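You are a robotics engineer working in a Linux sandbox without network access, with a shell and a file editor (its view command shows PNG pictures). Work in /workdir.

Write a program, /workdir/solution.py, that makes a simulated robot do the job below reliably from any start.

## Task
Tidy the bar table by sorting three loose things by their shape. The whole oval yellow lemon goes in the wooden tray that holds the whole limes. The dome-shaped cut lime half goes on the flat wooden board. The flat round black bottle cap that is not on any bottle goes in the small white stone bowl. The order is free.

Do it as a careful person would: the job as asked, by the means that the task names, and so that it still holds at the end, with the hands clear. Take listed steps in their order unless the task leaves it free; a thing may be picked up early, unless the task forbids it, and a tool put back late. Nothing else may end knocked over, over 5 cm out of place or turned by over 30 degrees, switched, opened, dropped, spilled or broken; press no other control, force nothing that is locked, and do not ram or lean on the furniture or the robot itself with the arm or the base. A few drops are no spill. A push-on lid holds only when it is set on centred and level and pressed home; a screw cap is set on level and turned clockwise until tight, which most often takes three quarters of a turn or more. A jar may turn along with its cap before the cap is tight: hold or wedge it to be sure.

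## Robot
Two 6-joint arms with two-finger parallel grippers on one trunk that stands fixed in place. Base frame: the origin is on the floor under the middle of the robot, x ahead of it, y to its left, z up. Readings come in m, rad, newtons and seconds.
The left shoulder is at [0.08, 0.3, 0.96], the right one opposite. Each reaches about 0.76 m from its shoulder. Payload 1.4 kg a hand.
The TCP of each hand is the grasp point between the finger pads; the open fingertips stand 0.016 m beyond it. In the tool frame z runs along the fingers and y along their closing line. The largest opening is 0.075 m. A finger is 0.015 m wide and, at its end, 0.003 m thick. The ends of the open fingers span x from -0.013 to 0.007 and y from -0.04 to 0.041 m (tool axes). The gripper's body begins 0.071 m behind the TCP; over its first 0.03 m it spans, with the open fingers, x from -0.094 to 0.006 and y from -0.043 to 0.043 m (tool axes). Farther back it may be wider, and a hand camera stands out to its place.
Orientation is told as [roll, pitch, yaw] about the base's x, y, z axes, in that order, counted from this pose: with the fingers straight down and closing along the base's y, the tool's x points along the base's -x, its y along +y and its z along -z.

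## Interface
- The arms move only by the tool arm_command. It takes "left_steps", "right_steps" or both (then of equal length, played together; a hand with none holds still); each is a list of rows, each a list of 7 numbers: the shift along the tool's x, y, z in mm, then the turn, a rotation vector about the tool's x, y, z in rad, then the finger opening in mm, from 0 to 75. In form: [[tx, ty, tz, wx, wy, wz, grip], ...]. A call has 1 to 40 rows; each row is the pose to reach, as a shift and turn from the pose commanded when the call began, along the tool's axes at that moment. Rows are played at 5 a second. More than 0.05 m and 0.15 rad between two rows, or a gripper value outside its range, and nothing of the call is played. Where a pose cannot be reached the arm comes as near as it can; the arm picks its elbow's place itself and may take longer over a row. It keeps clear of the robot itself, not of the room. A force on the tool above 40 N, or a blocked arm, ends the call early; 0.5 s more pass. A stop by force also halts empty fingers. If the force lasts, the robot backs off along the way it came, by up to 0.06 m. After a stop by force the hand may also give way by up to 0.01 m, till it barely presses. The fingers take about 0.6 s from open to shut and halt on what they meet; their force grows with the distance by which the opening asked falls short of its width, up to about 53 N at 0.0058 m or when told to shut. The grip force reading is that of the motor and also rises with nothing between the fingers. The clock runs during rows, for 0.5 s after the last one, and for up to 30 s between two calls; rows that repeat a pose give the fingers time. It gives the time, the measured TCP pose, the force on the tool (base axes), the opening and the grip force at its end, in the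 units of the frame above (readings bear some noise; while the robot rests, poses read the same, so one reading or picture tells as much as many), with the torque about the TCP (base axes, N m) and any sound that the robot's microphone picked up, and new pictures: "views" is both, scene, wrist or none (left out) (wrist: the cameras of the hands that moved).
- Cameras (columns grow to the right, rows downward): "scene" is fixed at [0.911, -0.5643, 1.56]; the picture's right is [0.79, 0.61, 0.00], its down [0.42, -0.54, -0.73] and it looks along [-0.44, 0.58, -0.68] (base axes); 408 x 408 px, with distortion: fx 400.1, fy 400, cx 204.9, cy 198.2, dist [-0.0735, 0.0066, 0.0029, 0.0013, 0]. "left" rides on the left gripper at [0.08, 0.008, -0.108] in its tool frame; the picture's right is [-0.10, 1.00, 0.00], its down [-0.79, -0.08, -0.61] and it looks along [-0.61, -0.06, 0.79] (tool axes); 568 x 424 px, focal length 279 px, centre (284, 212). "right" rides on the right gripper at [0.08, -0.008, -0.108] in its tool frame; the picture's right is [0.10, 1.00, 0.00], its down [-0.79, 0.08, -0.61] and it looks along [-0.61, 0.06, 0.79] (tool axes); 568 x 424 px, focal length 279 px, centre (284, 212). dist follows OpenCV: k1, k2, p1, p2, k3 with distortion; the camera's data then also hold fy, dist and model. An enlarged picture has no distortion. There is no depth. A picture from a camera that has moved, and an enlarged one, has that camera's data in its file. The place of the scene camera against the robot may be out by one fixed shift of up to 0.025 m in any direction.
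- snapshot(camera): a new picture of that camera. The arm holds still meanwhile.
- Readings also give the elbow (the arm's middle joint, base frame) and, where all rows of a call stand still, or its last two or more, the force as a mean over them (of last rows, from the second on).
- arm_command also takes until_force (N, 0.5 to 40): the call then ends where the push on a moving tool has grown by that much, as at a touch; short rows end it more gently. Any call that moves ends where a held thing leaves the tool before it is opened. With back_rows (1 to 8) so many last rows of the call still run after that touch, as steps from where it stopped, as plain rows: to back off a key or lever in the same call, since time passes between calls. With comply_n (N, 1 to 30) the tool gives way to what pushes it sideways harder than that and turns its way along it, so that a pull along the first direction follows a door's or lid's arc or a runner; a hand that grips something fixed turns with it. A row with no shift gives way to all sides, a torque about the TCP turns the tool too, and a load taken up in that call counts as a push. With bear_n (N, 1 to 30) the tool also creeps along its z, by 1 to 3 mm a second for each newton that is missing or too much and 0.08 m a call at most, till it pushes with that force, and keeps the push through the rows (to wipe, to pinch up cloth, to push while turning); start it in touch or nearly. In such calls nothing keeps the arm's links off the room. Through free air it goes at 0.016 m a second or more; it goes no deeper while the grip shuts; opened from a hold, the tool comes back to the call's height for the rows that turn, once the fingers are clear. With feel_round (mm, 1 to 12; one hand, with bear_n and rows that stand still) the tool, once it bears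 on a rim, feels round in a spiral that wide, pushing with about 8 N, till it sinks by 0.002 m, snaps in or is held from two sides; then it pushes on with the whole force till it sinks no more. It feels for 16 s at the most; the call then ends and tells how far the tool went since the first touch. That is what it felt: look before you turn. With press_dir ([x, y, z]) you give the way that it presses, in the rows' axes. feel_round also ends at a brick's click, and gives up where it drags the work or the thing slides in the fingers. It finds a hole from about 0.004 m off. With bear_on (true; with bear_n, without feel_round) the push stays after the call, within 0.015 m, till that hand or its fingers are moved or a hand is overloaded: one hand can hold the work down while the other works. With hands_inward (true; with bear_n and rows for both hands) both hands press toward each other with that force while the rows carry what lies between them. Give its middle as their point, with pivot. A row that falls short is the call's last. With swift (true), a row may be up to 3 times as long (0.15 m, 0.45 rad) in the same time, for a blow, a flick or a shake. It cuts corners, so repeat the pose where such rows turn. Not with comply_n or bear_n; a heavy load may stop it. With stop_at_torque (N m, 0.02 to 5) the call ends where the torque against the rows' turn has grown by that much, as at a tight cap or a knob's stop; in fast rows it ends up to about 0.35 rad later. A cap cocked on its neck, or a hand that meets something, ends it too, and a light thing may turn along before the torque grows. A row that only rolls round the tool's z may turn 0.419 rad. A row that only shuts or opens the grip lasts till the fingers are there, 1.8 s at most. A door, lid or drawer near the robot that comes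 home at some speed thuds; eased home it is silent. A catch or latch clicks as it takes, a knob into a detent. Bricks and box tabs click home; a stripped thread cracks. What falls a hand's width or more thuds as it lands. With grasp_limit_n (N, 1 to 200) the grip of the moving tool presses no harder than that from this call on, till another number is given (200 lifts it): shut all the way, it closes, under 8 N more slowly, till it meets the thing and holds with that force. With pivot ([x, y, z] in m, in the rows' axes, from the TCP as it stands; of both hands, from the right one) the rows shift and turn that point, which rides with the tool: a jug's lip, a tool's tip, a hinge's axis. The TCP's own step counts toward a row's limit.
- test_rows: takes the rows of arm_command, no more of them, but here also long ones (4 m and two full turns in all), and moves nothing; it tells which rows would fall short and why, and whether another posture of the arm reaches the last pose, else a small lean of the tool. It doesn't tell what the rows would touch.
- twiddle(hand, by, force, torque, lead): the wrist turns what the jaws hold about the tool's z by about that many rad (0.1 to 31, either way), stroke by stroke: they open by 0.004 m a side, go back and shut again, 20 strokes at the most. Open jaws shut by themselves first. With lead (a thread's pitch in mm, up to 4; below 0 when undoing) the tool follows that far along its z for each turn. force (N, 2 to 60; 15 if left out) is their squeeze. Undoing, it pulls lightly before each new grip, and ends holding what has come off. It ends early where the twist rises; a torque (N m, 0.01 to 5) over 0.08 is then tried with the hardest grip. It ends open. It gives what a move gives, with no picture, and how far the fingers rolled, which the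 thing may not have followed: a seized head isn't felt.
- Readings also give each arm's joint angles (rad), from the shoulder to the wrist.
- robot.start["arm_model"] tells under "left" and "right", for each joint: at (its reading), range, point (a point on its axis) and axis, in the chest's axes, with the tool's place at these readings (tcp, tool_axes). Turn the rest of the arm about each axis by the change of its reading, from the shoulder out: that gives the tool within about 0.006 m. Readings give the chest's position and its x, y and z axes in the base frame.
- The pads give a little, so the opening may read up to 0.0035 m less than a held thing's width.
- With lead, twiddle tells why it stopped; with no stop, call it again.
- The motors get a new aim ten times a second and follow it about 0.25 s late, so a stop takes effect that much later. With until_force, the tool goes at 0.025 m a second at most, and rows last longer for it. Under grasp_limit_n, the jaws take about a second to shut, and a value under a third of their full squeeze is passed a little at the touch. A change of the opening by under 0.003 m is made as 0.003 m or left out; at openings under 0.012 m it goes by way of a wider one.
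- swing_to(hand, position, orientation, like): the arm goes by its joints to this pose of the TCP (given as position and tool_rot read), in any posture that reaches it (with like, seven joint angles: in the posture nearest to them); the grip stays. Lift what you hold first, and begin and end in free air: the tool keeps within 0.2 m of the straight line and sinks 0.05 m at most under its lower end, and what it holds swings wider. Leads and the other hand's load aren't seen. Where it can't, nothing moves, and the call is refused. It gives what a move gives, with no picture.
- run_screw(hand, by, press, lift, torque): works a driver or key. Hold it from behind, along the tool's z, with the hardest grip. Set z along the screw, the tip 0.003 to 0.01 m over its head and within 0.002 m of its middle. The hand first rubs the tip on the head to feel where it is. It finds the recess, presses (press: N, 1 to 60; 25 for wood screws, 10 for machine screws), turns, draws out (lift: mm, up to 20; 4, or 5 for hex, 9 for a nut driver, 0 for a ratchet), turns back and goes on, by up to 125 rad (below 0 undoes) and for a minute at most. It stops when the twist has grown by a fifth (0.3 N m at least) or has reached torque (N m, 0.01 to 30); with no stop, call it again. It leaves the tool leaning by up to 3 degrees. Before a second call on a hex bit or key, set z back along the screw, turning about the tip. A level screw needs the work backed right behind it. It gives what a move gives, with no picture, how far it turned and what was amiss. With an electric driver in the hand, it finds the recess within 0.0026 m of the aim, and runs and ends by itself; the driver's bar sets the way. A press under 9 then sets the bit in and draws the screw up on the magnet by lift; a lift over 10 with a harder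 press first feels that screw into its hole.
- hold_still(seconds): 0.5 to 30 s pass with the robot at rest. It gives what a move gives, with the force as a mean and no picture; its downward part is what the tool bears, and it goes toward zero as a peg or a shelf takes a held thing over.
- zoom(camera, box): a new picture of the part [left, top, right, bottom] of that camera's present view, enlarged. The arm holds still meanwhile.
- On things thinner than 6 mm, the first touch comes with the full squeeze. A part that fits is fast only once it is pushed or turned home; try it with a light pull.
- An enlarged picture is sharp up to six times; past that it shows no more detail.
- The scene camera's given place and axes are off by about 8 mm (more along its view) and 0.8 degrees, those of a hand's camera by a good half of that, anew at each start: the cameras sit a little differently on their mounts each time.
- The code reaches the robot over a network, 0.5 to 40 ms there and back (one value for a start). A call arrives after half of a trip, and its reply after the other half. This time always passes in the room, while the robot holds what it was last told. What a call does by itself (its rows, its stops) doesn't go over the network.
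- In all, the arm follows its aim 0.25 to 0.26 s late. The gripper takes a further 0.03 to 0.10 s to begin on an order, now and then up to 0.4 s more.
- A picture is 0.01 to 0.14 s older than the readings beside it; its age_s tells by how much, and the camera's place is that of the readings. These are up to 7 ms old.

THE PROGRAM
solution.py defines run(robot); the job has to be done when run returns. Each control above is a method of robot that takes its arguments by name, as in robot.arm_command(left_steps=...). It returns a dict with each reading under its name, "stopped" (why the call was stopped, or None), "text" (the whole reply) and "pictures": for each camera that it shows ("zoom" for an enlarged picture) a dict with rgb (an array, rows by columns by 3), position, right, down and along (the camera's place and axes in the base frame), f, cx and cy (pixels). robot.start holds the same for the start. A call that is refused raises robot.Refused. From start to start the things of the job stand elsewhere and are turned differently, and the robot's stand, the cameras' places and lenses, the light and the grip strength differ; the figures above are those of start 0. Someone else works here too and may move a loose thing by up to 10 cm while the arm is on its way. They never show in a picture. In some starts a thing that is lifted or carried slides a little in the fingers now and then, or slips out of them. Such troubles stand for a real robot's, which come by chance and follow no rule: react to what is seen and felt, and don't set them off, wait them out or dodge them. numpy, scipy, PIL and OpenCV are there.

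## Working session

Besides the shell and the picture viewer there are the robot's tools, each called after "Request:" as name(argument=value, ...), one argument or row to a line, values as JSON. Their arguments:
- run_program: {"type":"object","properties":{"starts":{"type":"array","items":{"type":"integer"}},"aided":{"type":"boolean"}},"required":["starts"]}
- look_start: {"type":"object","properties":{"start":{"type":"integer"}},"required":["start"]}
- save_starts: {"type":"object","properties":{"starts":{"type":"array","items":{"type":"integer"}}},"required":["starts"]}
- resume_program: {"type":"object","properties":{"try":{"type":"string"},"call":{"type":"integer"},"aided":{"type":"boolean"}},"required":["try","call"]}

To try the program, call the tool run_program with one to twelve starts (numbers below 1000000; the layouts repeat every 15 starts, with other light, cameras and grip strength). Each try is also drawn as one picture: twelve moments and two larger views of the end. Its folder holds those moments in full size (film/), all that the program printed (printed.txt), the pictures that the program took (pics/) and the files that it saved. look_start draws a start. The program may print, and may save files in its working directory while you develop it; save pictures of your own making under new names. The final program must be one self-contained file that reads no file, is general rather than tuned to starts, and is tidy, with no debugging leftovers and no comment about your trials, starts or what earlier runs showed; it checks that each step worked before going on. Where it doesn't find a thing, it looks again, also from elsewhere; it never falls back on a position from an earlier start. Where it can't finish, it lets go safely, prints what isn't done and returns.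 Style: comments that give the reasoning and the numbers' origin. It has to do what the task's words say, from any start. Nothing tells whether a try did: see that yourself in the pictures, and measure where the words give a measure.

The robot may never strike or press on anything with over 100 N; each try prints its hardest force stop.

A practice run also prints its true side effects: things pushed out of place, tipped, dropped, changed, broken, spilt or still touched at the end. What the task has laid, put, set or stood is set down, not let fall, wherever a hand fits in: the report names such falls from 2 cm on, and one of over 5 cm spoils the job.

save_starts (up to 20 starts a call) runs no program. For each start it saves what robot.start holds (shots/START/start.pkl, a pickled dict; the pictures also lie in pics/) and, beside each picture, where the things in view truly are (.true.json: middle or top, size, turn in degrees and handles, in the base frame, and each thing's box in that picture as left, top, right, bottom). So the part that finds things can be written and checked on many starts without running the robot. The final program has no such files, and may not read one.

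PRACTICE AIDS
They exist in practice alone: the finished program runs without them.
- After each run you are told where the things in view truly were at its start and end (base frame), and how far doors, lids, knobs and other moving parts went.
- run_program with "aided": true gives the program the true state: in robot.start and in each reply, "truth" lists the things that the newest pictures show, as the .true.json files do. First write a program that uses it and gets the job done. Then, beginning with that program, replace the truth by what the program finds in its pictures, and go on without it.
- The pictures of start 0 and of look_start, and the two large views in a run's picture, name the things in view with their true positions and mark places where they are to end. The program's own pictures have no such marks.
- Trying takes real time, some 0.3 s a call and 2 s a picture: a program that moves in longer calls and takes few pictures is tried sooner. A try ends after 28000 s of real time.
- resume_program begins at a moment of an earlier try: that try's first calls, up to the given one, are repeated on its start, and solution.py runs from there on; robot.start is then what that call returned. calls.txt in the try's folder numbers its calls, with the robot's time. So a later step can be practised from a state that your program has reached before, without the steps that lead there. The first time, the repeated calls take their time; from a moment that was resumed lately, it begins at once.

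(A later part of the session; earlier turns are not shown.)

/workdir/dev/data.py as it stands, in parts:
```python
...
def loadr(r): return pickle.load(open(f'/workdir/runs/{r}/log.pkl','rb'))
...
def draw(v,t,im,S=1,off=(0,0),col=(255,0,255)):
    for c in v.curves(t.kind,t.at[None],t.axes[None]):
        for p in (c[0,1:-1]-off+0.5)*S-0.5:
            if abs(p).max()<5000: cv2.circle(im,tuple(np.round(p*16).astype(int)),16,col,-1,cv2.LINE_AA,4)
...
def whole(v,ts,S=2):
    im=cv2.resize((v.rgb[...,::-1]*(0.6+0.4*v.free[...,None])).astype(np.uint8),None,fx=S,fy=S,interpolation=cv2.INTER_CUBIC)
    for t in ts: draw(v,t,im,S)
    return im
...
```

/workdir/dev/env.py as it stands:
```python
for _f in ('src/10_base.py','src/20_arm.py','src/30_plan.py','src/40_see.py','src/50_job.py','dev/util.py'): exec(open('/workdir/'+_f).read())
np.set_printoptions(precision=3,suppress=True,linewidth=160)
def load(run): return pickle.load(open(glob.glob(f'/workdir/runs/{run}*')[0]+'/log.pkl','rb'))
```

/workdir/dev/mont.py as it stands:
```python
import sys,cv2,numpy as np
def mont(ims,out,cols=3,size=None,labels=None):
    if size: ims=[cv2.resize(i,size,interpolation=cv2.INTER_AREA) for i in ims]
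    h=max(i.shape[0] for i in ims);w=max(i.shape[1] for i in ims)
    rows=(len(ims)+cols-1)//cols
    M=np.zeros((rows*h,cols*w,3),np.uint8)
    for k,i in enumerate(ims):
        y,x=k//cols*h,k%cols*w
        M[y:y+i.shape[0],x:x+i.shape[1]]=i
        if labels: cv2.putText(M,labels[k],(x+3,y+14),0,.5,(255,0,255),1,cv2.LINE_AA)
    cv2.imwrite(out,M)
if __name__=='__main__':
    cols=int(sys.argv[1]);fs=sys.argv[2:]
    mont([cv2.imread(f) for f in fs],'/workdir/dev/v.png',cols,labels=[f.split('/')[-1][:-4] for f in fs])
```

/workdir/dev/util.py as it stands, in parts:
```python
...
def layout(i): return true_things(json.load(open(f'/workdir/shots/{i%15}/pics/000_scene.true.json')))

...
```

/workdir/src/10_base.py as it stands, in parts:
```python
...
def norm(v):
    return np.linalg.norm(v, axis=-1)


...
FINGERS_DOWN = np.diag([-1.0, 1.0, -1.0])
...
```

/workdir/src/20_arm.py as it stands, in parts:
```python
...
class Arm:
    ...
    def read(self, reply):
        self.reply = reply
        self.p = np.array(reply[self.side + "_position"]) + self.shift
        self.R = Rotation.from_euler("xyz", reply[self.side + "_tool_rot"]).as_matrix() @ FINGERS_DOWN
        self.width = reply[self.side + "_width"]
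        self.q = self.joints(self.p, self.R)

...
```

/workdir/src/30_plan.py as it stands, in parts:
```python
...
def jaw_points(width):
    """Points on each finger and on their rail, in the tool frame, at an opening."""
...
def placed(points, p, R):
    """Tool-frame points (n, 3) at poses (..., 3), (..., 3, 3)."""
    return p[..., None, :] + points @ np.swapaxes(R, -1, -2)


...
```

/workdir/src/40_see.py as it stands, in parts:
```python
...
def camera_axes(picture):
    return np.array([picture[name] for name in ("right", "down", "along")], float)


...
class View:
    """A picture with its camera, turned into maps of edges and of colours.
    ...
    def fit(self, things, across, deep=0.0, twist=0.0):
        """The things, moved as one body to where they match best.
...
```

```bash
cd /workdir && cat src/50_job.py dev/trace.py dev/proxy.py dev/data.py
```

```text
# ---------------------------------------------------------------------------
# The map of the table
# ---------------------------------------------------------------------------
TARGET = {"lemon": "tray", "half": "board", "cap": "bowl"}
# The least match that counts as a find. A thing's own outline scores about 0.8
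# and others up to 0.5; the tray's thin rim and the board's pale edge give less.
SURE = {"lemon": 0.6, "half": 0.65, "cap": 0.56, "lime": 0.52, "bowl": 0.58, "tray": 0.3, "board": 0.5}


def in_reach(at):
    """The part of the table that the arms can work on. Capped bottles stand beyond it."""
    return (at[..., 0] > 0.33) & (norm(np.stack([at[..., 0] - 0.08, abs(at[..., 1]) - 0.3], -1)) < 0.80)


def apart(a, b):
    return norm((a - b)[..., :2])


class Table:
    """What stands where, as the scene camera sees it."""

    def __init__(self, robot):
        self.robot = robot
        self.things, self.limes = {}, []
        self.lift = None        # the error in the scene camera's height
        self.mistaken = []      # finds that a close look did not bear out

    def all(self, but=None):
        return [thing for kind, thing in self.things.items() if kind != but] + self.limes

    def view(self, picture, scale=1.0):
        eye = np.array(picture["position"]) - (self.lift or 0.0) * UP
        return View(picture, eye, camera_axes(picture), scale)

    def zoom(self, whole, at, radius, pixel):
        """An enlarged view of a ball round `at`, with pixels about `pixel` m wide."""
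        size, far = len(whole.free), norm(at - whole.eye)
        half = min(radius * whole.f / far, size / 2)
        middle = whole.project(at).clip(half, size - half)
        box = np.r_[middle - half, middle + half].round().astype(int).tolist()
        picture = self.robot.zoom(camera="scene", box=box)["pictures"]["zoom"]
        return self.view(picture, min(far / pixel / picture["f"], 1.0))

    def survey(self):
        """Map the table anew. The bowl, tray and board stay put unless they are seen elsewhere."""
        picture = self.robot.snapshot(camera="scene")["pictures"]["scene"]
        for kind in TARGET:
            self.things.pop(kind, None)
        close = {"bowl": self.map_bowl(self.view(picture))}
        whole = self.view(picture)
        close["tray"] = self.map_tray(whole)
        close["board"] = self.map_board(whole)
        for kind, target in TARGET.items():
            if close[target]:
                self.map_loose(close[target], [kind], lambda at: inside(self.things[target], at) > 0.015)
        self.map_loose(whole, list(TARGET), in_reach)

    def map_bowl(self, whole):
        for guess in whole.find("bowl", in_reach):
            view = self.zoom(whole, guess.at, 0.11, 0.0008)
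            bowl, = view.fit(view.fit([guess], 0.012, 0.05), 0.003, 0.015)
            if bowl.score > SURE["bowl"]:
                if self.lift is None:   # the bowl's size tells its distance, and so the camera's height
                    self.lift = bowl.at[2] - TABLE - BOWL_H / 2
                    view.eye, bowl.at = view.eye - self.lift * UP, bowl.at - self.lift * UP
                self.things["bowl"] = self.rested(view, bowl)
                return view
        return None

    def map_tray(self, whole):
        """The tray is the rectangle round the limes."""
        limes = [lime.at for lime in whole.find("lime", in_reach, keep=6) if lime.score > SURE["lime"]]
        if not limes:
            return None
        middle = np.median(limes, axis=0)
        view = self.zoom(whole, middle, 0.21, 0.0014)
        for tray in view.find("tray", lambda at: apart(at, middle) < 0.08, keep=4):
            limes = view.find("lime", lambda at: inside(tray, at) > 0.02, [tray], keep=6)
            limes = [lime for lime in limes if lime.score > SURE["lime"]]
            if tray.score > SURE["tray"] and limes:
                self.things["tray"], self.limes = tray, limes
                return view
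        return None

    def map_board(self, whole):
        others = [thing for thing in self.all("board") if thing.kind in FLOOR]

        def allowed(at):    # it lies wholly on the table, beside the bowl and the tray
            return in_reach(at) & (at[:, 0] > 0.44) & np.all([inside(one, at) < -0.08 for one in others], axis=0)

        for guess in whole.find("board", allowed, keep=4):
            view = self.zoom(whole, guess.at, 0.21, 0.0014)
            board, = view.fit([guess], 0.015, 0.015, [0, 0, 0.06])
            if board.score > SURE["board"]:
                self.things["board"] = self.rested(view, board)
                return view
        return None

    def map_loose(self, view, kinds, allowed, deep=0.0):
        """Add loose things to the map. Where two kinds fit one place, the better match has it."""
        found = [thing for kind in TARGET for thing in view.find(kind, allowed, self.all(), deep)]
        taken = self.all()
        for thing in sorted(found, key=lambda thing: -thing.score):
            thing = self.rested(view, thing)
            others = [one for one in taken if one.kind not in FLOOR]
            others += [one for one in self.mistaken if one.kind == thing.kind]
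            if thing.score > SURE[thing.kind] and all(apart(one.at, thing.at) > 0.025 for one in others):
                taken.append(thing)
                if thing.kind in kinds:
                    self.things.setdefault(thing.kind, thing)

    def rested(self, view, thing):
        """The thing, slid along its line of sight till it stands on what is under it."""
        rest = (TABLE if thing.kind in FLOOR else ground(thing.at, self.all())) + HEIGHT[thing.kind] / 2
        return replace(thing, at=view.on_plane(view.project(thing.at[None]), rest)[0])

    def done(self, kind):
        thing, target = self.things.get(kind), self.things.get(TARGET[kind])
        return bool(thing and target and inside(target, thing.at) > 0.02)


# ---------------------------------------------------------------------------
# The job
# ---------------------------------------------------------------------------
PARK = np.array([-1.2, -0.1, 1.85, 1.3, np.pi / 2, 0.0])    # swung aside, out of the scene camera's way
GRIP_N = 15         # ample for a 0.1 kg lemon, and well short of crushing the thin cap
# The opening when the fingers hold a thing across its middle; the pads give by up to 3.5 mm.
HELD = {"lemon": (0.048, 0.066), "half": (0.046, 0.061), "cap": (0.033, 0.041)}
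FEASIBLE = 1.0      # a plan's cost; this much means a clash or a miss of about 1 cm


class Job:
    def __init__(self, robot):
        self.robot, self.table = robot, Table(robot)
        self.arms = [Arm(robot, side) for side in ("left", "right")]

    def run(self):
        for arm in self.arms:
            # The hands begin below the table's edge: straight up first.
            arm.line(arm.p + [-0.01, 0, 0.11], arm.R, 0.03)
            self.park(arm)
        tries = dict.fromkeys(TARGET, 0)
        while True:
            self.table.survey()
            left = [kind for kind in TARGET if not self.table.done(kind)]
            kind = next((kind for kind in left if tries[kind] < 4), None)
            if kind is None:
                return left
            tries[kind] += 1
            try:
                self.sort(kind)
            except Trouble as trouble:
                print(f"{kind}: {trouble}")
            for arm in self.arms:
                self.park(arm)

    def sort(self, kind):
        if kind not in self.table.things or TARGET[kind] not in self.table.things:
            raise Trouble("not found")
        arm = self.choose_arm(kind)
        if not arm.aligned:
            arm.aligned = self.align(arm, kind, 0.045)
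            if not arm.aligned:
                raise Trouble("could not align")
        held = self.pick(arm, kind)
        self.place(arm, held)

    def go(self, arm, goal, step=0.03, load=None):
        arm.follow(plan_route(arm, goal, self.table.all(), load), step)

    def park(self, arm):
        if abs(arm.q - PARK).max() > 0.1:
            arm.grip = OPEN
            self.go(arm, PARK)
            arm.sync()

    def choose_arm(self, kind):
        """The arm on the target's side, unless only the other one can do it."""
        thing, target = self.table.things[kind], self.table.things[TARGET[kind]]
        others = self.table.all(kind)
        for arm in self.arms[::1 if target.at[1] > 0 else -1]:
            cost, p, R = plan_grasp(arm, thing, others)
            held = Thing(kind, (thing.at - p) @ R, R.T @ thing.axes)
            if cost < FEASIBLE and plan_release(arm, held, np.mean(HELD[kind]), target, others)[0] < FEASIBLE:
                return arm
        raise Trouble("neither arm can take it there")

    def align(self, arm, kind, doubt, load=None):
        """Tie the arm's readings to the map by a look at the limes or the bowl."""
        marks = self.table.limes if kind == "lemon" else [self.table.things["bowl"]]
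        middle = np.mean([mark.at for mark in marks], axis=0)
        self.go(arm, plan_look(arm, middle, self.table.all(), load), 0.03 if load is None else 0.015, load)
        coarse, fine = arm.look(load)
        seen = fine.fit(coarse.fit(marks, doubt, doubt, 0.1), 0.004, 0.008, 0.04)
        if np.mean([one.score for one in seen]) < 0.45:
            return False
        arm.correct(marks[0].at + marks[0].axes @ seen[0].axes.T @ (arm.p - seen[0].at))
        return True

    def sight(self, arm, thing, radius):
        """The thing as the hand's camera sees it within `radius` of its place, or None."""
        coarse, fine = arm.look()
        found = coarse.find(thing.kind, lambda at: apart(at, thing.at) < radius, self.table.all(), 0.015)
        twist = [0, 0, 0.15] if thing.kind == "lemon" else [0.25, 0.25, 0]
        found = [fine.fit(coarse.fit([one], 0.004, 0.015, twist), 0.002, 0.006, np.divide(twist, 3))[0]
                 for one in found[:2]]
        others = [one for one in self.table.all(thing.kind) if one.kind not in FLOOR]
        found = [one for one in found if one.score > SURE[thing.kind]
                 and all(apart(one.at, other.at) > 0.03 for other in others)]
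        return max(found, key=lambda one: one.score, default=None)

    def pick(self, arm, kind):
        """Take a thing; returns it in the tool frame."""
        things, others = self.table.things, self.table.all(kind)
        for _ in range(4):
            thing = things[kind]
            cost, p, R = plan_grasp(arm, thing, others)
            if cost > FEASIBLE:
                raise Trouble("no grasp where it lies now")
            self.go(arm, arm.joints(p - STAND_OFF * R[:, 2], R))
            seen = self.sight(arm, thing, 0.14)
            if seen is None:
                raise Trouble("the hand's camera doesn't see it")
            turned = kind == "lemon" and abs(seen.axes[:, 0] @ thing.axes[:, 1]) > 0.2
            if apart(seen.at, thing.at) < 0.018 and not turned:
                break
            # Too far for an error of the arm: it has been moved.
            at = np.r_[seen.at[:2], ground(seen.at, others) + HEIGHT[kind] / 2]
            things[kind] = replace(thing, at=at, axes=seen.axes if kind == "lemon" else thing.axes)
        else:
            raise Trouble("it keeps changing its place")
        # Close in by stages; each look shortens the way that is gone blind.
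        for stage in range(5):
            arm.correct(arm.p + thing.at - seen.at)
            if stage < 2:
                arm.line(p - (0.025, 0)[stage] * R[:, 2], R, (0.01, 0.006)[stage])
            elif norm(arm.p - p) > 0.0035 and stage < 4:
                arm.nudge(p)
            else:
                break
            seen = self.sight(arm, thing, 0.02)
            if seen is None:
                arm.line(p - STAND_OFF * R[:, 2], R, 0.01)
                raise Trouble("lost from sight on the approach")
        arm.set_grip(0, grasp_limit_n=GRIP_N)
        if not HELD[kind][0] < arm.width < HELD[kind][1]:
            arm.set_grip(OPEN, 4)
            arm.line(p - STAND_OFF * R[:, 2], R, 0.01)
            raise Trouble("the fingers did not get it")
        del things[kind]
        # Closing centres it between the pads.
        return Thing(kind, (thing.at - arm.p) @ arm.R * [1, 0, 1], arm.R.T @ (seen.axes if kind == "lemon" else thing.axes))

    def place(self, arm, held):
        kind = held.kind
        load = placed(surface(kind, 12), held.at, held.axes)
        if kind != "half":      # the board is wide enough to need no second look
            self.align(arm, kind, 0.02, load)
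        cost, p, R = plan_release(arm, held, arm.width, self.table.things[TARGET[kind]], self.table.all())
        path = plan_route(arm, arm.joints(p, R), self.table.all(), load)
        arm.follow(path[:-1], 0.015)
        arm.follow(path[-1:], 0.006)
        arm.set_grip(min((arm.width + LET_GO) * 1000, OPEN), 4)
        self.table.things[kind] = Thing(kind, arm.p + arm.R @ held.at, arm.R @ held.axes)
        arm.line(arm.p - 0.04 * arm.R[:, 2], arm.R, 0.008)


def run(robot):
    left = Job(robot).run()
    print("Not done: " + ", ".join(left) if left else "All three things are sorted.")


def _trace():
    import functools
    np.set_printoptions(precision=3,suppress=True,linewidth=200)
    def sh(x):
        if isinstance(x,Thing): return f"{x.kind}{np.round(x.at*1000).astype(int)}@{x.score:.2f}"
        if isinstance(x,(list,tuple)): return '['+' '.join(sh(y) for y in x)+']'
        if isinstance(x,Arm): return x.side
        if isinstance(x,np.ndarray): return '' if x.ndim>1 else str(np.round(x*1000).astype(int))
        if isinstance(x,float): return f'{x:.3f}'
        return '' if isinstance(x,(View,Job,Table)) or callable(x) else str(x)
    def wrap(o,n,after):
        f=o[n] if isinstance(o,dict) else getattr(o,n)
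        def g(*a,**k):
            if _P: _P[0].tag=n+' '+' '.join(sh(x) for x in a if isinstance(x,(str,Thing,Arm)))
            r=f(*a,**k)
            s=after(r,*a)
            if s is not None: print(f"{len(_P[0].log) if _P else 0:3d} {n} {s}")
            return r
        if isinstance(o,dict): o[n]=g
        else: setattr(o,n,g)
    G=globals()
    wrap(Table,'survey',lambda r,s:f"lift {sh(s.lift)} {sh(s.all())}")
    wrap(Job,'align',lambda r,s,a,*x:f"{a.side} {r} shift {sh(a.shift)} mount {sh(a.mount_error)}")
    wrap(Job,'sight',lambda r,s,a,t,rad:f"{sh(r)} off {sh(r.at-t.at) if r else ''} up {np.round(np.degrees(r.axes[:2,2])) if r else ''} p {sh(a.p)} shift {sh(a.shift)}")
    wrap(Job,'pick',lambda r,s,a,k:f"{sh(r)} w {a.width}")
    wrap(G,'plan_grasp',lambda r,a,t,o:f"{a.side} {t.kind} {r[0]:.2f} {sh(r[1])} tilt {np.degrees(np.arccos(-r[2][2,2])):.0f}")
    wrap(G,'plan_release',lambda r,a,h,w,t,o:f"{a.side} {r[0]:.2f} {sh(r[1])} thing {sh(r[1]+r[2]@h.at)} tilt {np.degrees(np.arccos(-r[2][2,2])):.0f} gap {1000*(placed(placed(surface(h.kind),h.at,h.axes),r[1],r[2])[:,2].min()-TABLE-FLOOR[t.kind]):.0f}")
    wrap(Arm,'set_grip',lambda r,a,*x:f"{a.side} p {sh(a.p)} w {a.width} F {np.round(a.reply[a.side+'_force'])}")
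    wrap(Arm,'sync',lambda r,a:None if abs(a.q-PARK).max()<.1 else 'SHORT')
_P=[]
_trace()
import pickle as _pk
class _Proxy:
    "records every call with its reply"
    def __init__(s,r):
        s.r=r;s.start=r.start;s.Refused=r.Refused;s.log=[];s.tag='';s._add('start',{},r.start)
    def _add(s,n,kw,rep):
        d={k:v for k,v in rep.items() if k not in('pictures','text')}
        d['pictures']={c:{**{k:v for k,v in p.items() if k!='rgb'},'png':cv2.imencode('.png',p['rgb'])[1]} for c,p in rep.get('pictures',{}).items()}
        s.log.append((n,s.tag,{k:v for k,v in kw.items() if 'steps' not in k},d))
    def __getattr__(s,n):
        def f(**kw):
            rep=getattr(s.r,n)(**kw);s._add(n,kw,rep);return rep
        return f
_run=run
def run(robot):
    p=_Proxy(robot);_P.append(p)
    import contextlib
    try:
        with open('out.txt','w') as f, contextlib.redirect_stdout(f): _run(p)
    finally: _pk.dump(p.log,open('log.pkl','wb'))
exec(open('/workdir/dev/env.py').read())
def runs(pat='0*'):
    out=[]
    for p in sorted(glob.glob(f'/workdir/runs/{pat}')):
        if os.path.exists(p+'/log.pkl') and int(os.path.basename(p)[:3])>=9: out.append(os.path.basename(p))
    return out
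def loadr(r): return pickle.load(open(f'/workdir/runs/{r}/log.pkl','rb'))
def proj(p,P):
    d=np.asarray(P)-p['position'];z=d@p['along']
    return np.stack([p['cx']+p['f']*(d@p['right'])/z,p['cy']+p['f']*(d@p['down'])/z],-1)
def sview(p,shift=0): return View(p,np.array(p['position'])+shift,np.array([p[k] for k in('right','down','along')]))
def draw(v,t,im,S=1,off=(0,0),col=(255,0,255)):
    for c in v.curves(t.kind,t.at[None],t.axes[None]):
        for p in (c[0,1:-1]-off+0.5)*S-0.5:
            if abs(p).max()<5000: cv2.circle(im,tuple(np.round(p*16).astype(int)),16,col,-1,cv2.LINE_AA,4)
def crop(v,t,size=200,marks=True):
    P=np.concatenate([c[0] for c in v.curves(t.kind,t.at[None],t.axes[None])])
    c=(P.min(0)+P.max(0))/2;h=np.ptp(P,axis=0).max()*0.7;S=size/(2*h);off=c-h
    M=np.array([[S,0,(0.5-off[0])*S-0.5],[0,S,(0.5-off[1])*S-0.5]])
    im=cv2.warpAffine(v.rgb[...,::-1].copy(),M,(size,size),flags=cv2.INTER_CUBIC)
    if marks: draw(v,t,im,S,off)
    return im
def whole(v,ts,S=2):
    im=cv2.resize((v.rgb[...,::-1]*(0.6+0.4*v.free[...,None])).astype(np.uint8),None,fx=S,fy=S,interpolation=cv2.INTER_CUBIC)
    for t in ts: draw(v,t,im,S)
    return im
def hands(L):
    "hand pictures: (tag, side, picture, p, R, width, truth)"
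    last=L[0][3]
    for n,tag,kw,d in L:
        if 'left_position' in d: last=d
        if n=='snapshot' and kw['camera']!='scene':
            s=kw['camera'];R=Rotation.from_euler('xyz',last[s+'_tool_rot']).as_matrix()@FINGERS_DOWN
            yield tag,s,pic(d),np.array(last[s+'_position']),R,last[s+'_width'],true_things(d['truth']) if 'truth' in d else None
```

Request:
run_program(
  starts=[0],
  aided=true,
)

```text
start 0: the program ran to its end; ended at 182 s after 100 calls; force stops 0; side effects: none; picture: runs/012_start0/film.png
truly, at the start (base frame, m): lemon middle [0.508, -0.197, 0.928], turned 44.0 degrees; wooden fruit tray middle [0.7, -0.18, 0.917], turned 0.0 degrees; lime half middle [0.505, -0.003, 0.913], turned 86.0 degrees; wooden board middle [0.672, 0.275, 0.911], turned 101.0 degrees; whiskey cap middle [0.59, 0.005, 0.907], turned -70.0 degrees; white mortar middle [0.72, 0.0, 0.925], turned -90.0 degrees; lime middle [0.629, -0.213, 0.929], turned -82.0 degrees; lime middle [0.631, -0.138, 0.929], turned -92.0 degrees; lime middle [0.699, -0.215, 0.929], turned -82.0 degrees; lime middle [0.701, -0.14, 0.929], turned -92.0 degrees; tongs middle [0.795, -0.415, 0.915], turned -86.0 degrees
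truly, at the end (base frame, m): lemon middle [0.78, -0.177, 0.937], turned 42.0 degrees; wooden fruit tray middle [0.701, -0.18, 0.917], turned 0.0 degrees; lime half middle [0.679, 0.341, 0.935], turned 131.0 degrees; wooden board middle [0.672, 0.275, 0.911], turned 101.0 degrees; whiskey cap middle [0.717, -0.016, 0.919], turned -115.0 degrees; white mortar middle [0.72, 0.0, 0.925], turned -90.0 degrees
```

```bash
cd /workdir && ls runs/012_start0 && cat runs/012_start0/out.txt
```

```text
calls.txt
film
film.png
log.pkl
out.txt
pics
printed.txt
solution.py
 11 survey lift 0.015 [bowl[718  -3 924]@1.00 tray[ 705 -181  917]@0.56 board[666 269 911]@1.25 half[504  -9 913]@0.95 lemon[ 513 -200  928]@0.95 cap[589   0 907]@0.86 lime[ 631 -216  929]@1.01 lime[ 702 -143  929]@0.99 lime[ 632 -142  929]@0.96 lime[ 701 -218  929]@0.95]
 11 plan_grasp right lemon 0.02 [ 511 -203  932] tilt 12
 11 plan_release right 0.32 [ 761 -202  960] thing [ 766 -199  959] tilt 67 gap 20
 14 align right True shift [ 1 -5 -1] mount [ 4 -1  4]
 14 plan_grasp right lemon 0.02 [ 511 -203  932] tilt 12
 17 sight lemon[ 509 -202  934]@0.88 off [-4 -2  6] up [0. 0.] p [ 496 -212  991] shift [ 1 -5 -1]
 20 sight lemon[ 512 -201  929]@0.80 off [ 0 -1  1] up [0. 0.] p [ 508 -206  954] shift [ 5 -3 -8]
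 23 sight lemon[ 513 -200  926]@0.74 off [ 0  0 -2] up [0. 0.] p [ 511 -203  935] shift [ 6 -1 -9]
 26 sight lemon[ 513 -200  928]@0.74 off [0 0 0] up [0. 0.] p [ 511 -203  934] shift [ 6 -1 -7]
 27 set_grip right p [ 511 -202  933] w 0.0552 F [-3. -1. -0.]
 27 pick lemon[-1  0  6]@0.00 w 0.0552
 30 align right True shift [ 0 -1 -3] mount [ 4 -1  3]
 30 plan_release right 0.25 [ 758 -198  955] thing [ 763 -195  954] tilt 68 gap 11
 33 set_grip right p [ 763 -197  971] w 0.0708 F [-5. -1.  0.]
 40 survey lift 0.015 [bowl[718  -3 924]@1.02 tray[ 701 -181  917]@0.59 board[666 269 911]@1.26 lemon[ 782 -170  934]@0.95 half[505  -9 913]@0.96 cap[589   0 907]@0.87 lime[ 631 -216  929]@1.02 lime[ 633 -143  929]@1.00 lime[ 702 -218  929]@0.96 lime[ 694 -148  929]@0.93]
 40 plan_grasp left half 0.00 [502  -7 922] tilt 26
 40 plan_release left 0.09 [631 330 945] thing [636 330 936] tilt 34 gap 1
 43 align left True shift [-46 -13 -49] mount [  5  -1 -10]
 43 plan_grasp left half 0.02 [502  -8 922] tilt 36
 46 sight half[460 -27 874]@0.98 off [-45 -17 -39] up [-3.  2.] p [469  13 969] shift [-46 -13 -49]
 46 plan_grasp left half 0.00 [457 -24 922] tilt 30
 49 sight half[461 -30 872]@1.00 off [  1  -4 -41] up [-2.  3.] p [435  -5 978] shift [-46 -13 -49]
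 52 sight half[458 -23 912]@1.01 off [-2  3 -1] up [-2.  3.] p [448 -14 938] shift [-47 -10  -9]
 55 sight half[460 -26 912]@0.99 off [ 0  1 -1] up [-2.  2.] p [458 -23 924] shift [-45 -13  -7]
 56 set_grip left p [458 -24 924] w 0.0533 F [ 6. -3.  4.]
 56 pick half[ 3  0 11]@0.00 w 0.0533
 56 plan_release left 0.16 [631 330 946] thing [636 330 936] tilt 43 gap 0
 59 set_grip left p [631 331 944] w 0.0694 F [ 6. -0.  2.]
 66 survey lift 0.015 [bowl[718  -3 924]@1.02 tray[ 701 -181  917]@0.59 board[666 269 911]@1.25 lemon[ 782 -170  934]@0.95 half[671 337 935]@0.86 cap[589   0 907]@0.87 lime[ 631 -216  929]@1.02 lime[ 633 -143  929]@1.00 lime[ 702 -218  929]@0.96 lime[ 694 -148  929]@0.94]
 66 plan_grasp right cap 0.02 [582  -3 919] tilt 40
 66 plan_release right 0.37 [698 -11 953] thing [709  -6 945] tilt 65 gap 21
 66 plan_grasp right cap 0.02 [582  -3 919] tilt 40
 69 sight cap[591   9 908]@0.94 off [2 8 1] up [ 0. -1.] p [548 -23 968] shift [ 0 -1 -3]
 72 sight cap[588  -1 907]@0.89 off [-1 -1  0] up [-1. -0.] p [568 -12 938] shift [ -2 -10  -4]
 75 sight cap[588  -1 907]@0.93 off [-1 -1  0] up [-0. -1.] p [581  -3 920] shift [-1 -8 -4]
 76 set_grip right p [585  -1 920] w 0.037 F [2. 2. 1.]
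 76 pick cap[ 6  0 12]@0.00 w 0.037
 79 align right True shift [  9   4 -10] mount [ 4 -1  3]
 79 plan_release right 0.32 [706  -8 950] thing [715  -6 940] tilt 64 gap 16
 82 set_grip right p [705 -10 949] w 0.0528 F [ 3.  1. -0.]
 89 survey lift 0.015 [bowl[718  -3 924]@1.05 tray[ 701 -181  917]@0.59 board[666 269 911]@1.24 lemon[ 782 -170  934]@0.95 half[671 336 935]@0.85 lime[ 631 -216  929]@1.02 lime[ 633 -143  929]@1.00 lime[ 702 -218  929]@0.96 lime[ 694 -148  929]@0.94]
cap: not found
 93 survey lift 0.015 [bowl[718  -3 924]@1.05 tray[ 701 -181  917]@0.59 board[666 269 911]@1.25 lemon[ 782 -170  934]@0.95 half[671 337 935]@0.85 lime[ 631 -216  929]@1.02 lime[ 633 -143  929]@0.99 lime[ 702 -218  929]@0.96 lime[ 694 -148  929]@0.94]
cap: not found
 97 survey lift 0.015 [bowl[718  -3 924]@1.05 tray[ 701 -181  917]@0.60 board[666 269 911]@1.24 lemon[ 782 -170  934]@0.95 half[671 337 935]@0.85 lime[ 631 -216  929]@1.02 lime[ 633 -143  929]@1.00 lime[ 702 -218  929]@0.96 lime[ 694 -148  929]@0.94]
cap: not found
101 survey lift 0.015 [bowl[718  -3 924]@1.05 tray[ 701 -181  917]@0.59 board[666 269 911]@1.26 lemon[ 782 -170  934]@0.95 half[671 336 935]@0.85 lime[ 631 -216  929]@1.02 lime[ 633 -143  929]@1.00 lime[ 702 -218  929]@0.96 lime[ 694 -148  929]@0.94]
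Not done: cap
```

View /workdir/runs/012_start0/film.png

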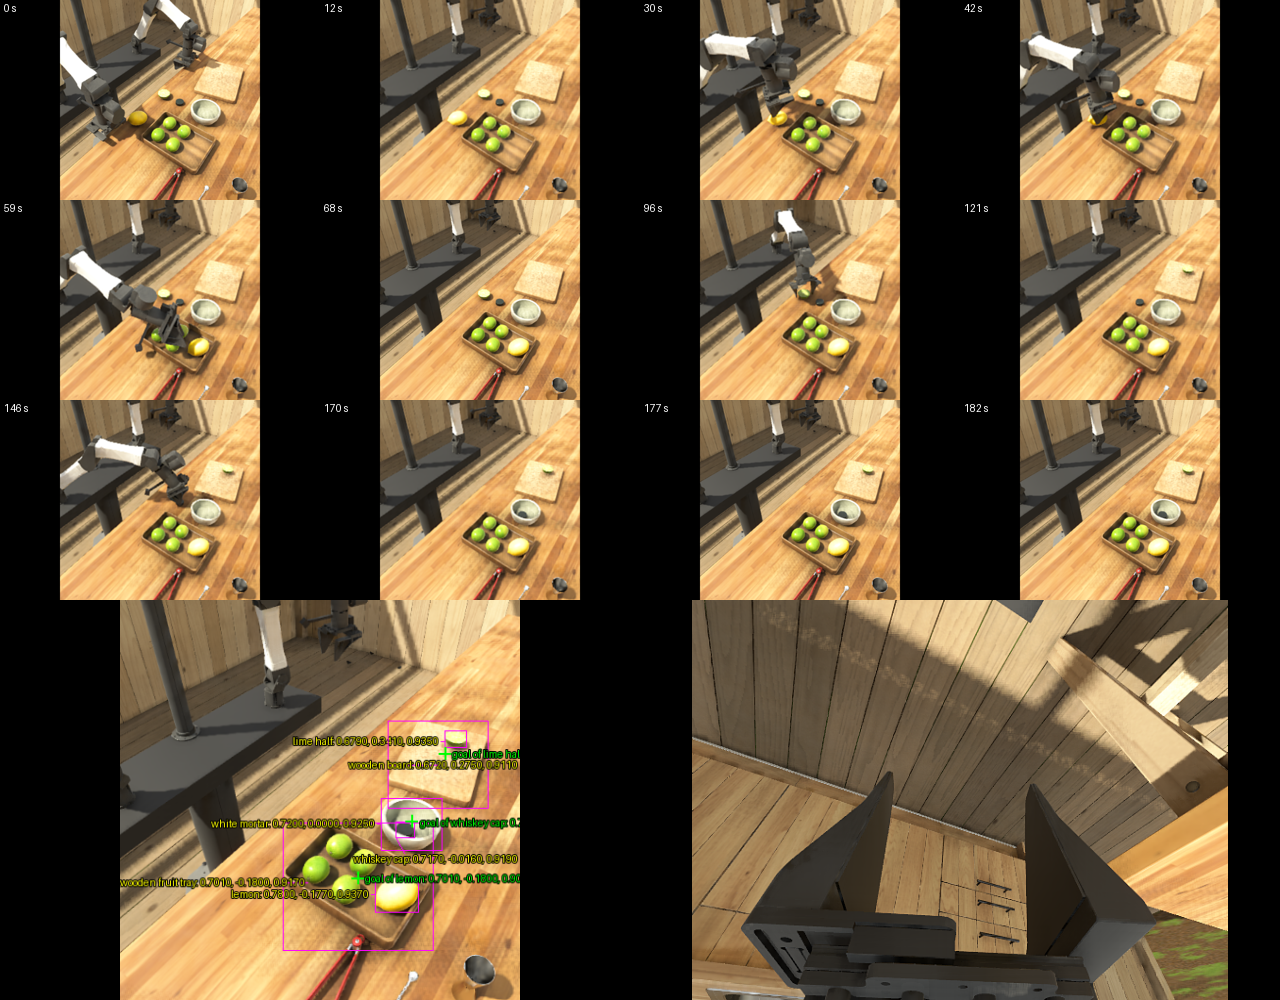

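```bash
cd /workdir && cat dev/env.py && cat > dev/r1.py <<'EOF'
exec(open('/workdir/dev/data.py').read())
import sys
L=loadr(sys.argv[1]);a,b=int(sys.argv[2]),int(sys.argv[3])
for i,(n,tag,kw,d) in enumerate(L):
    if not a<=i<=b: continue
    s='right' if 'right' in tag else 'left'
    line=f"{i} {n} [{tag[:30]}] "
    if 'left_position' in d:
        for s in ('left','right'):
            if d[s+'_position'][0]>0.3: line+=f"t={d['t']} {s} {d[s+'_position']} rot {d[s+'_tool_rot']} F{d[s+'_force']} w{d[s+'_width']} {d.get('stopped')} {d.get('heard','')}"
    if d.get('truth'): line+='\n      '+' '.join(f"{t['name']}{np.round(np.array(t.get('middle',t.get('top')))*1000).astype(int)}" for t in d['truth'] if any(k in t['name'] for k in sys.argv[4:]))
    print(line)
EOF
python dev/r1.py 012_start0 26 36 lemon lime; ls runs/012_start0/pics | head -50
```

```text
for _f in ('src/10_base.py','src/20_arm.py','src/30_plan.py','src/40_see.py','src/50_job.py','dev/util.py'): exec(open('/workdir/'+_f).read())
np.set_printoptions(precision=3,suppress=True,linewidth=160)
def load(run): return pickle.load(open(glob.glob(f'/workdir/runs/{run}*')[0]+'/log.pkl','rb'))
000_left.json
000_left.png
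000_right.json
000_right.png
000_scene.json
000_scene.png
009_scene.json
009_scene.png
010_zoom.json
010_zoom.png
011_zoom.json
011_zoom.png
012_zoom.json
012_zoom.png
016_right.json
016_right.png
020_right.json
020_right.png
023_right.json
023_right.png
027_right.json
027_right.png
030_right.json
030_right.png
036_right.json
036_right.png
046_scene.json
046_scene.png
047_zoom.json
047_zoom.png
048_zoom.json
048_zoom.png
049_zoom.json
049_zoom.png
053_left.json
053_left.png
056_left.json
056_left.png
060_left.json
060_left.png
063_left.json
063_left.png
067_left.json
067_left.png
077_scene.json
077_scene.png
078_zoom.json
078_zoom.png
079_zoom.json
079_zoom.pngTraceback (most recent call last):
  File "/workdir/dev/r1.py", line 11, in <module>
    if d.get('truth'): line+='\n      '+' '.join(f"{t['name']}{np.round(np.array(t.get('middle',t.get('top')))*1000).astype(int)}" for t in d['truth'] if any(k in t['name'] for k in sys.argv[4:]))
                                        ~~~~~~~~^^^^^^^^^^^^^^^^^^^^^^^^^^^^^^^^^^^^^^^^^^^^^^^^^^^^^^^^^^^^^^^^^^^^^^^^^^^^^^^^^^^^^^^^^^^^^^^^^^^^^^^^^^^^^^^^^^^^^^^^^^^^^^^^^^^^^^^^^^^^^^^^^^^^
  File "/workdir/dev/r1.py", line 11, in <genexpr>
    if d.get('truth'): line+='\n      '+' '.join(f"{t['name']}{np.round(np.array(t.get('middle',t.get('top')))*1000).astype(int)}" for t in d['truth'] if any(k in t['name'] for k in sys.argv[4:]))
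                                                                        ~~~~~~~~~~~~~~~~~~~~~~~~~~~~~~~~~~~~~~^~~~~
TypeError: unsupported operand type(s) for *: 'NoneType' and 'int'
```

```bash
cd /workdir && cat dev/util.py && python - <<'EOF'
exec(open('/workdir/dev/data.py').read())
L=loadr('012_start0')
print(L[0][3]['truth'][:2])
EOF
cat runs/012_start0/calls.txt | sed -n 25,45p
```

```text
import json,pickle,sys,time,glob,os
NAMES={'lemon':'lemon','wooden fruit tray':'tray','lime half':'half','wooden board':'board','whiskey cap':'cap','white mortar':'bowl','lime':'lime'}
def true_things(tr):
    if isinstance(tr,dict): tr=tr['things']
    return [Thing(NAMES[t['name']],np.array(t['centre'],float),turn('z',np.radians(t['yaw']))) for t in tr if t['name'] in NAMES]
def layout(i): return true_things(json.load(open(f'/workdir/shots/{i%15}/pics/000_scene.true.json')))

sys.path.insert(0,'/workdir/dev')
from mont import mont
def pic(d,c=None):
    p=dict(d['pictures'][c] if c else list(d['pictures'].values())[0]);p['rgb']=cv2.imdecode(p['png'],1);return p
[{'name': 'lemon', 'centre': [0.508, -0.197, 0.928], 'size': [0.085, 0.058, 0.056], 'yaw': 44.0, 'tilt': 0, 'foot_top_z': [0.9, 0.956]}, {'name': 'wooden fruit tray', 'centre': [0.7, -0.18, 0.917], 'size': [0.24, 0.17, 0.035], 'yaw': 0.0, 'tilt': 0, 'foot_top_z': [0.9, 0.935]}]
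25 39.5 s snapshot
26 41.5 s arm_command
27 45.7 s arm_command
28 46.7 s hold_still
29 46.7 s snapshot
30 53.9 s arm_command
31 55.8 s arm_command
32 57.1 s arm_command
33 59.0 s arm_command
34 67.0 s arm_command
35 67.7 s swing_to
36 67.7 s snapshot
37 67.9 s zoom
38 68.1 s zoom
39 69.5 s zoom
40 81.9 s arm_command
41 83.0 s hold_still
42 83.0 s snapshot
43 85.7 s arm_command
44 86.7 s hold_still
45 86.7 s snapshot
```

```bash
cd /workdir && sed -i "s/t.get('middle',t.get('top'))/t['centre']/" dev/r1.py && python dev/r1.py 012_start0 26 36 lemon lime; python - <<'EOF'
exec(open('/workdir/dev/data.py').read())
L=loadr('012_start0')
ims=[pic(L[i][3])['rgb'][...,::-1] for i in (29,42)]
cv2.imwrite('dev/v.png',np.hstack(ims))
EOF
```

```text
26 arm_command [set_grip right] t=41.5 right [0.5054, -0.201, 0.9399] rot [-0.061, -0.209, 0.944] F[-2.8, -1.2, -0.1] w0.0552 None 
      lemon[ 509 -198  928] lime half[505  -3 913] lime[ 629 -213  929] lime[ 631 -138  929] lime[ 699 -215  929] lime[ 701 -140  929]
27 arm_command [align right lemon] t=45.7 right [0.6084, -0.1896, 1.0292] rot [0.0, -0.675, 0.193] F[-11.3, -1.3, -6.8] w0.0552 None 
      lemon[ 618 -185 1020] lime half[505  -3 913] lime[ 629 -213  929] lime[ 631 -138  929] lime[ 699 -215  929] lime[ 701 -140  929]
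28 hold_still [align right lemon] t=46.7 right [0.609, -0.1894, 1.0315] rot [0.0, -0.681, 0.194] F[-5.7, 0.4, -3.3] w0.0552 None 
      lemon[ 619 -185 1022] lime half[505  -3 913] lime[ 629 -213  929] lime[ 631 -138  929] lime[ 699 -215  929] lime[ 701 -140  929]
29 snapshot [align right lemon] 
      lemon[ 619 -185 1022] lime half[505  -3 913] lime[ 629 -213  929] lime[ 631 -138  929] lime[ 699 -215  929] lime[ 701 -140  929]
30 arm_command [plan_release right lemon[-1  0] t=53.9 right [0.7515, -0.1981, 0.9903] rot [-0.882, -1.0, 1.407] F[-15.5, -0.5, -3.4] w0.055 None 
      lemon[ 762 -189  985] lime half[505  -3 913] lime[ 699 -215  929] lime[ 701 -140  929] lime[ 629 -213  929] lime[ 631 -138  929]
31 arm_command [plan_release right lemon[-1  0] t=55.8 right [0.7602, -0.1964, 0.9679] rot [-0.873, -0.991, 1.401] F[-1.1, 0.1, -0.2] w0.055 None 
      lemon[ 771 -188  962] lime half[505  -3 913] lime[ 699 -215  929] lime[ 701 -140  929] lime[ 629 -213  929] lime[ 631 -138  929]
32 arm_command [set_grip right] t=57.1 right [0.7634, -0.1952, 0.9737] rot [-0.92, -0.998, 1.445] F[-4.9, -0.9, 0.0] w0.0708 None 
      lemon[ 780 -178  937] lime half[505  -3 913] lime[ 699 -215  929] lime[ 693 -144  929] lime[ 630 -213  929] lime[ 632 -138  929]
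33 arm_command [set_grip right] t=59.0 right [0.7266, -0.212, 0.9854] rot [-0.902, -0.998, 1.426] F[10.1, 2.5, 0.8] w0.0708 None 
      lemon[ 780 -177  937] lime half[505  -3 913] lime[ 699 -215  929] lime[ 693 -144  929] lime[ 629 -213  929] lime[ 632 -138  929]
34 arm_command [set_grip right] 
      lemon[ 780 -177  937] lime half[505  -3 913]
35 swing_to [sync right] 
      lemon[ 780 -177  937] lime half[505  -3 913]
36 snapshot [survey ] 
      lemon[ 780 -177  937] lime half[505  -3 913]
```

View /workdir/dev/v.png

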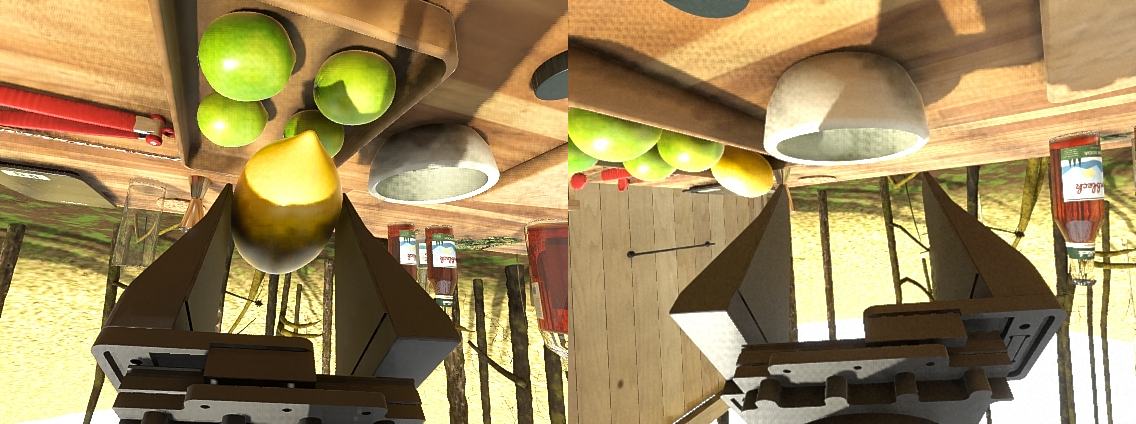

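```bash
cd /workdir && cat > dev/r2.py <<'EOF'
exec(open('/workdir/dev/data.py').read())
L=loadr('012_start0')
ims=[]
for i,side,me in ((42,'left',[5,-1,-10]),(78,'right',[4,-1,3])):
    d=L[i-1][3];R=Rotation.from_euler('xyz',d[side+'_tool_rot']).as_matrix()@FINGERS_DOWN
    p=pic(L[i][3]);eye=np.array(p['position'])+R@np.array(me)/1000
    cover=[placed(x,np.array(d[side+'_position']),R) for x in jaw_points(d[side+'_width'])]
    co,fi=[View(p,eye,camera_axes(p),s,cover) for s in (0.4,1)]
    bowl=[t for t in layout(0) if t.kind=='bowl'][0]
    print(eye,bowl.at,np.degrees(np.arctan2(eye[2]-0.949,norm((eye-bowl.at)[:2]))))
    a=co.fit([bowl],0.045,0.045,0.1);b=fi.fit(a,0.004,0.008,0.04)
    c=fi.fit(co.fit([bowl],0.01,0.01,0.05),0.004,0.008,0.04)
    print(a[0].at,a[0].score,b[0].at,b[0].score,c[0].at,c[0].score)
    im=whole(fi,b,1);draw(fi,c[0],im,col=(0,255,0));ims.append(im)
cv2.imwrite('dev/v.png',np.hstack(ims))
EOF
python dev/r2.py
```

```text
[0.523 0.095 1.008] [0.72  0.    0.925] 15.09050002007107
[ 0.753 -0.015  0.965] 0.8726606281685276 [ 0.76  -0.02   0.964] 0.8771196482174335 [0.705 0.005 0.946] 0.48301424178511837
[ 0.524 -0.093  0.998] [0.72  0.    0.925] 12.626320456006072
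[0.75  0.007 0.928] 0.6616474161879666 [0.756 0.006 0.927] 0.5685290969485188 [0.719 0.001 0.932] 0.6345007705838296
```

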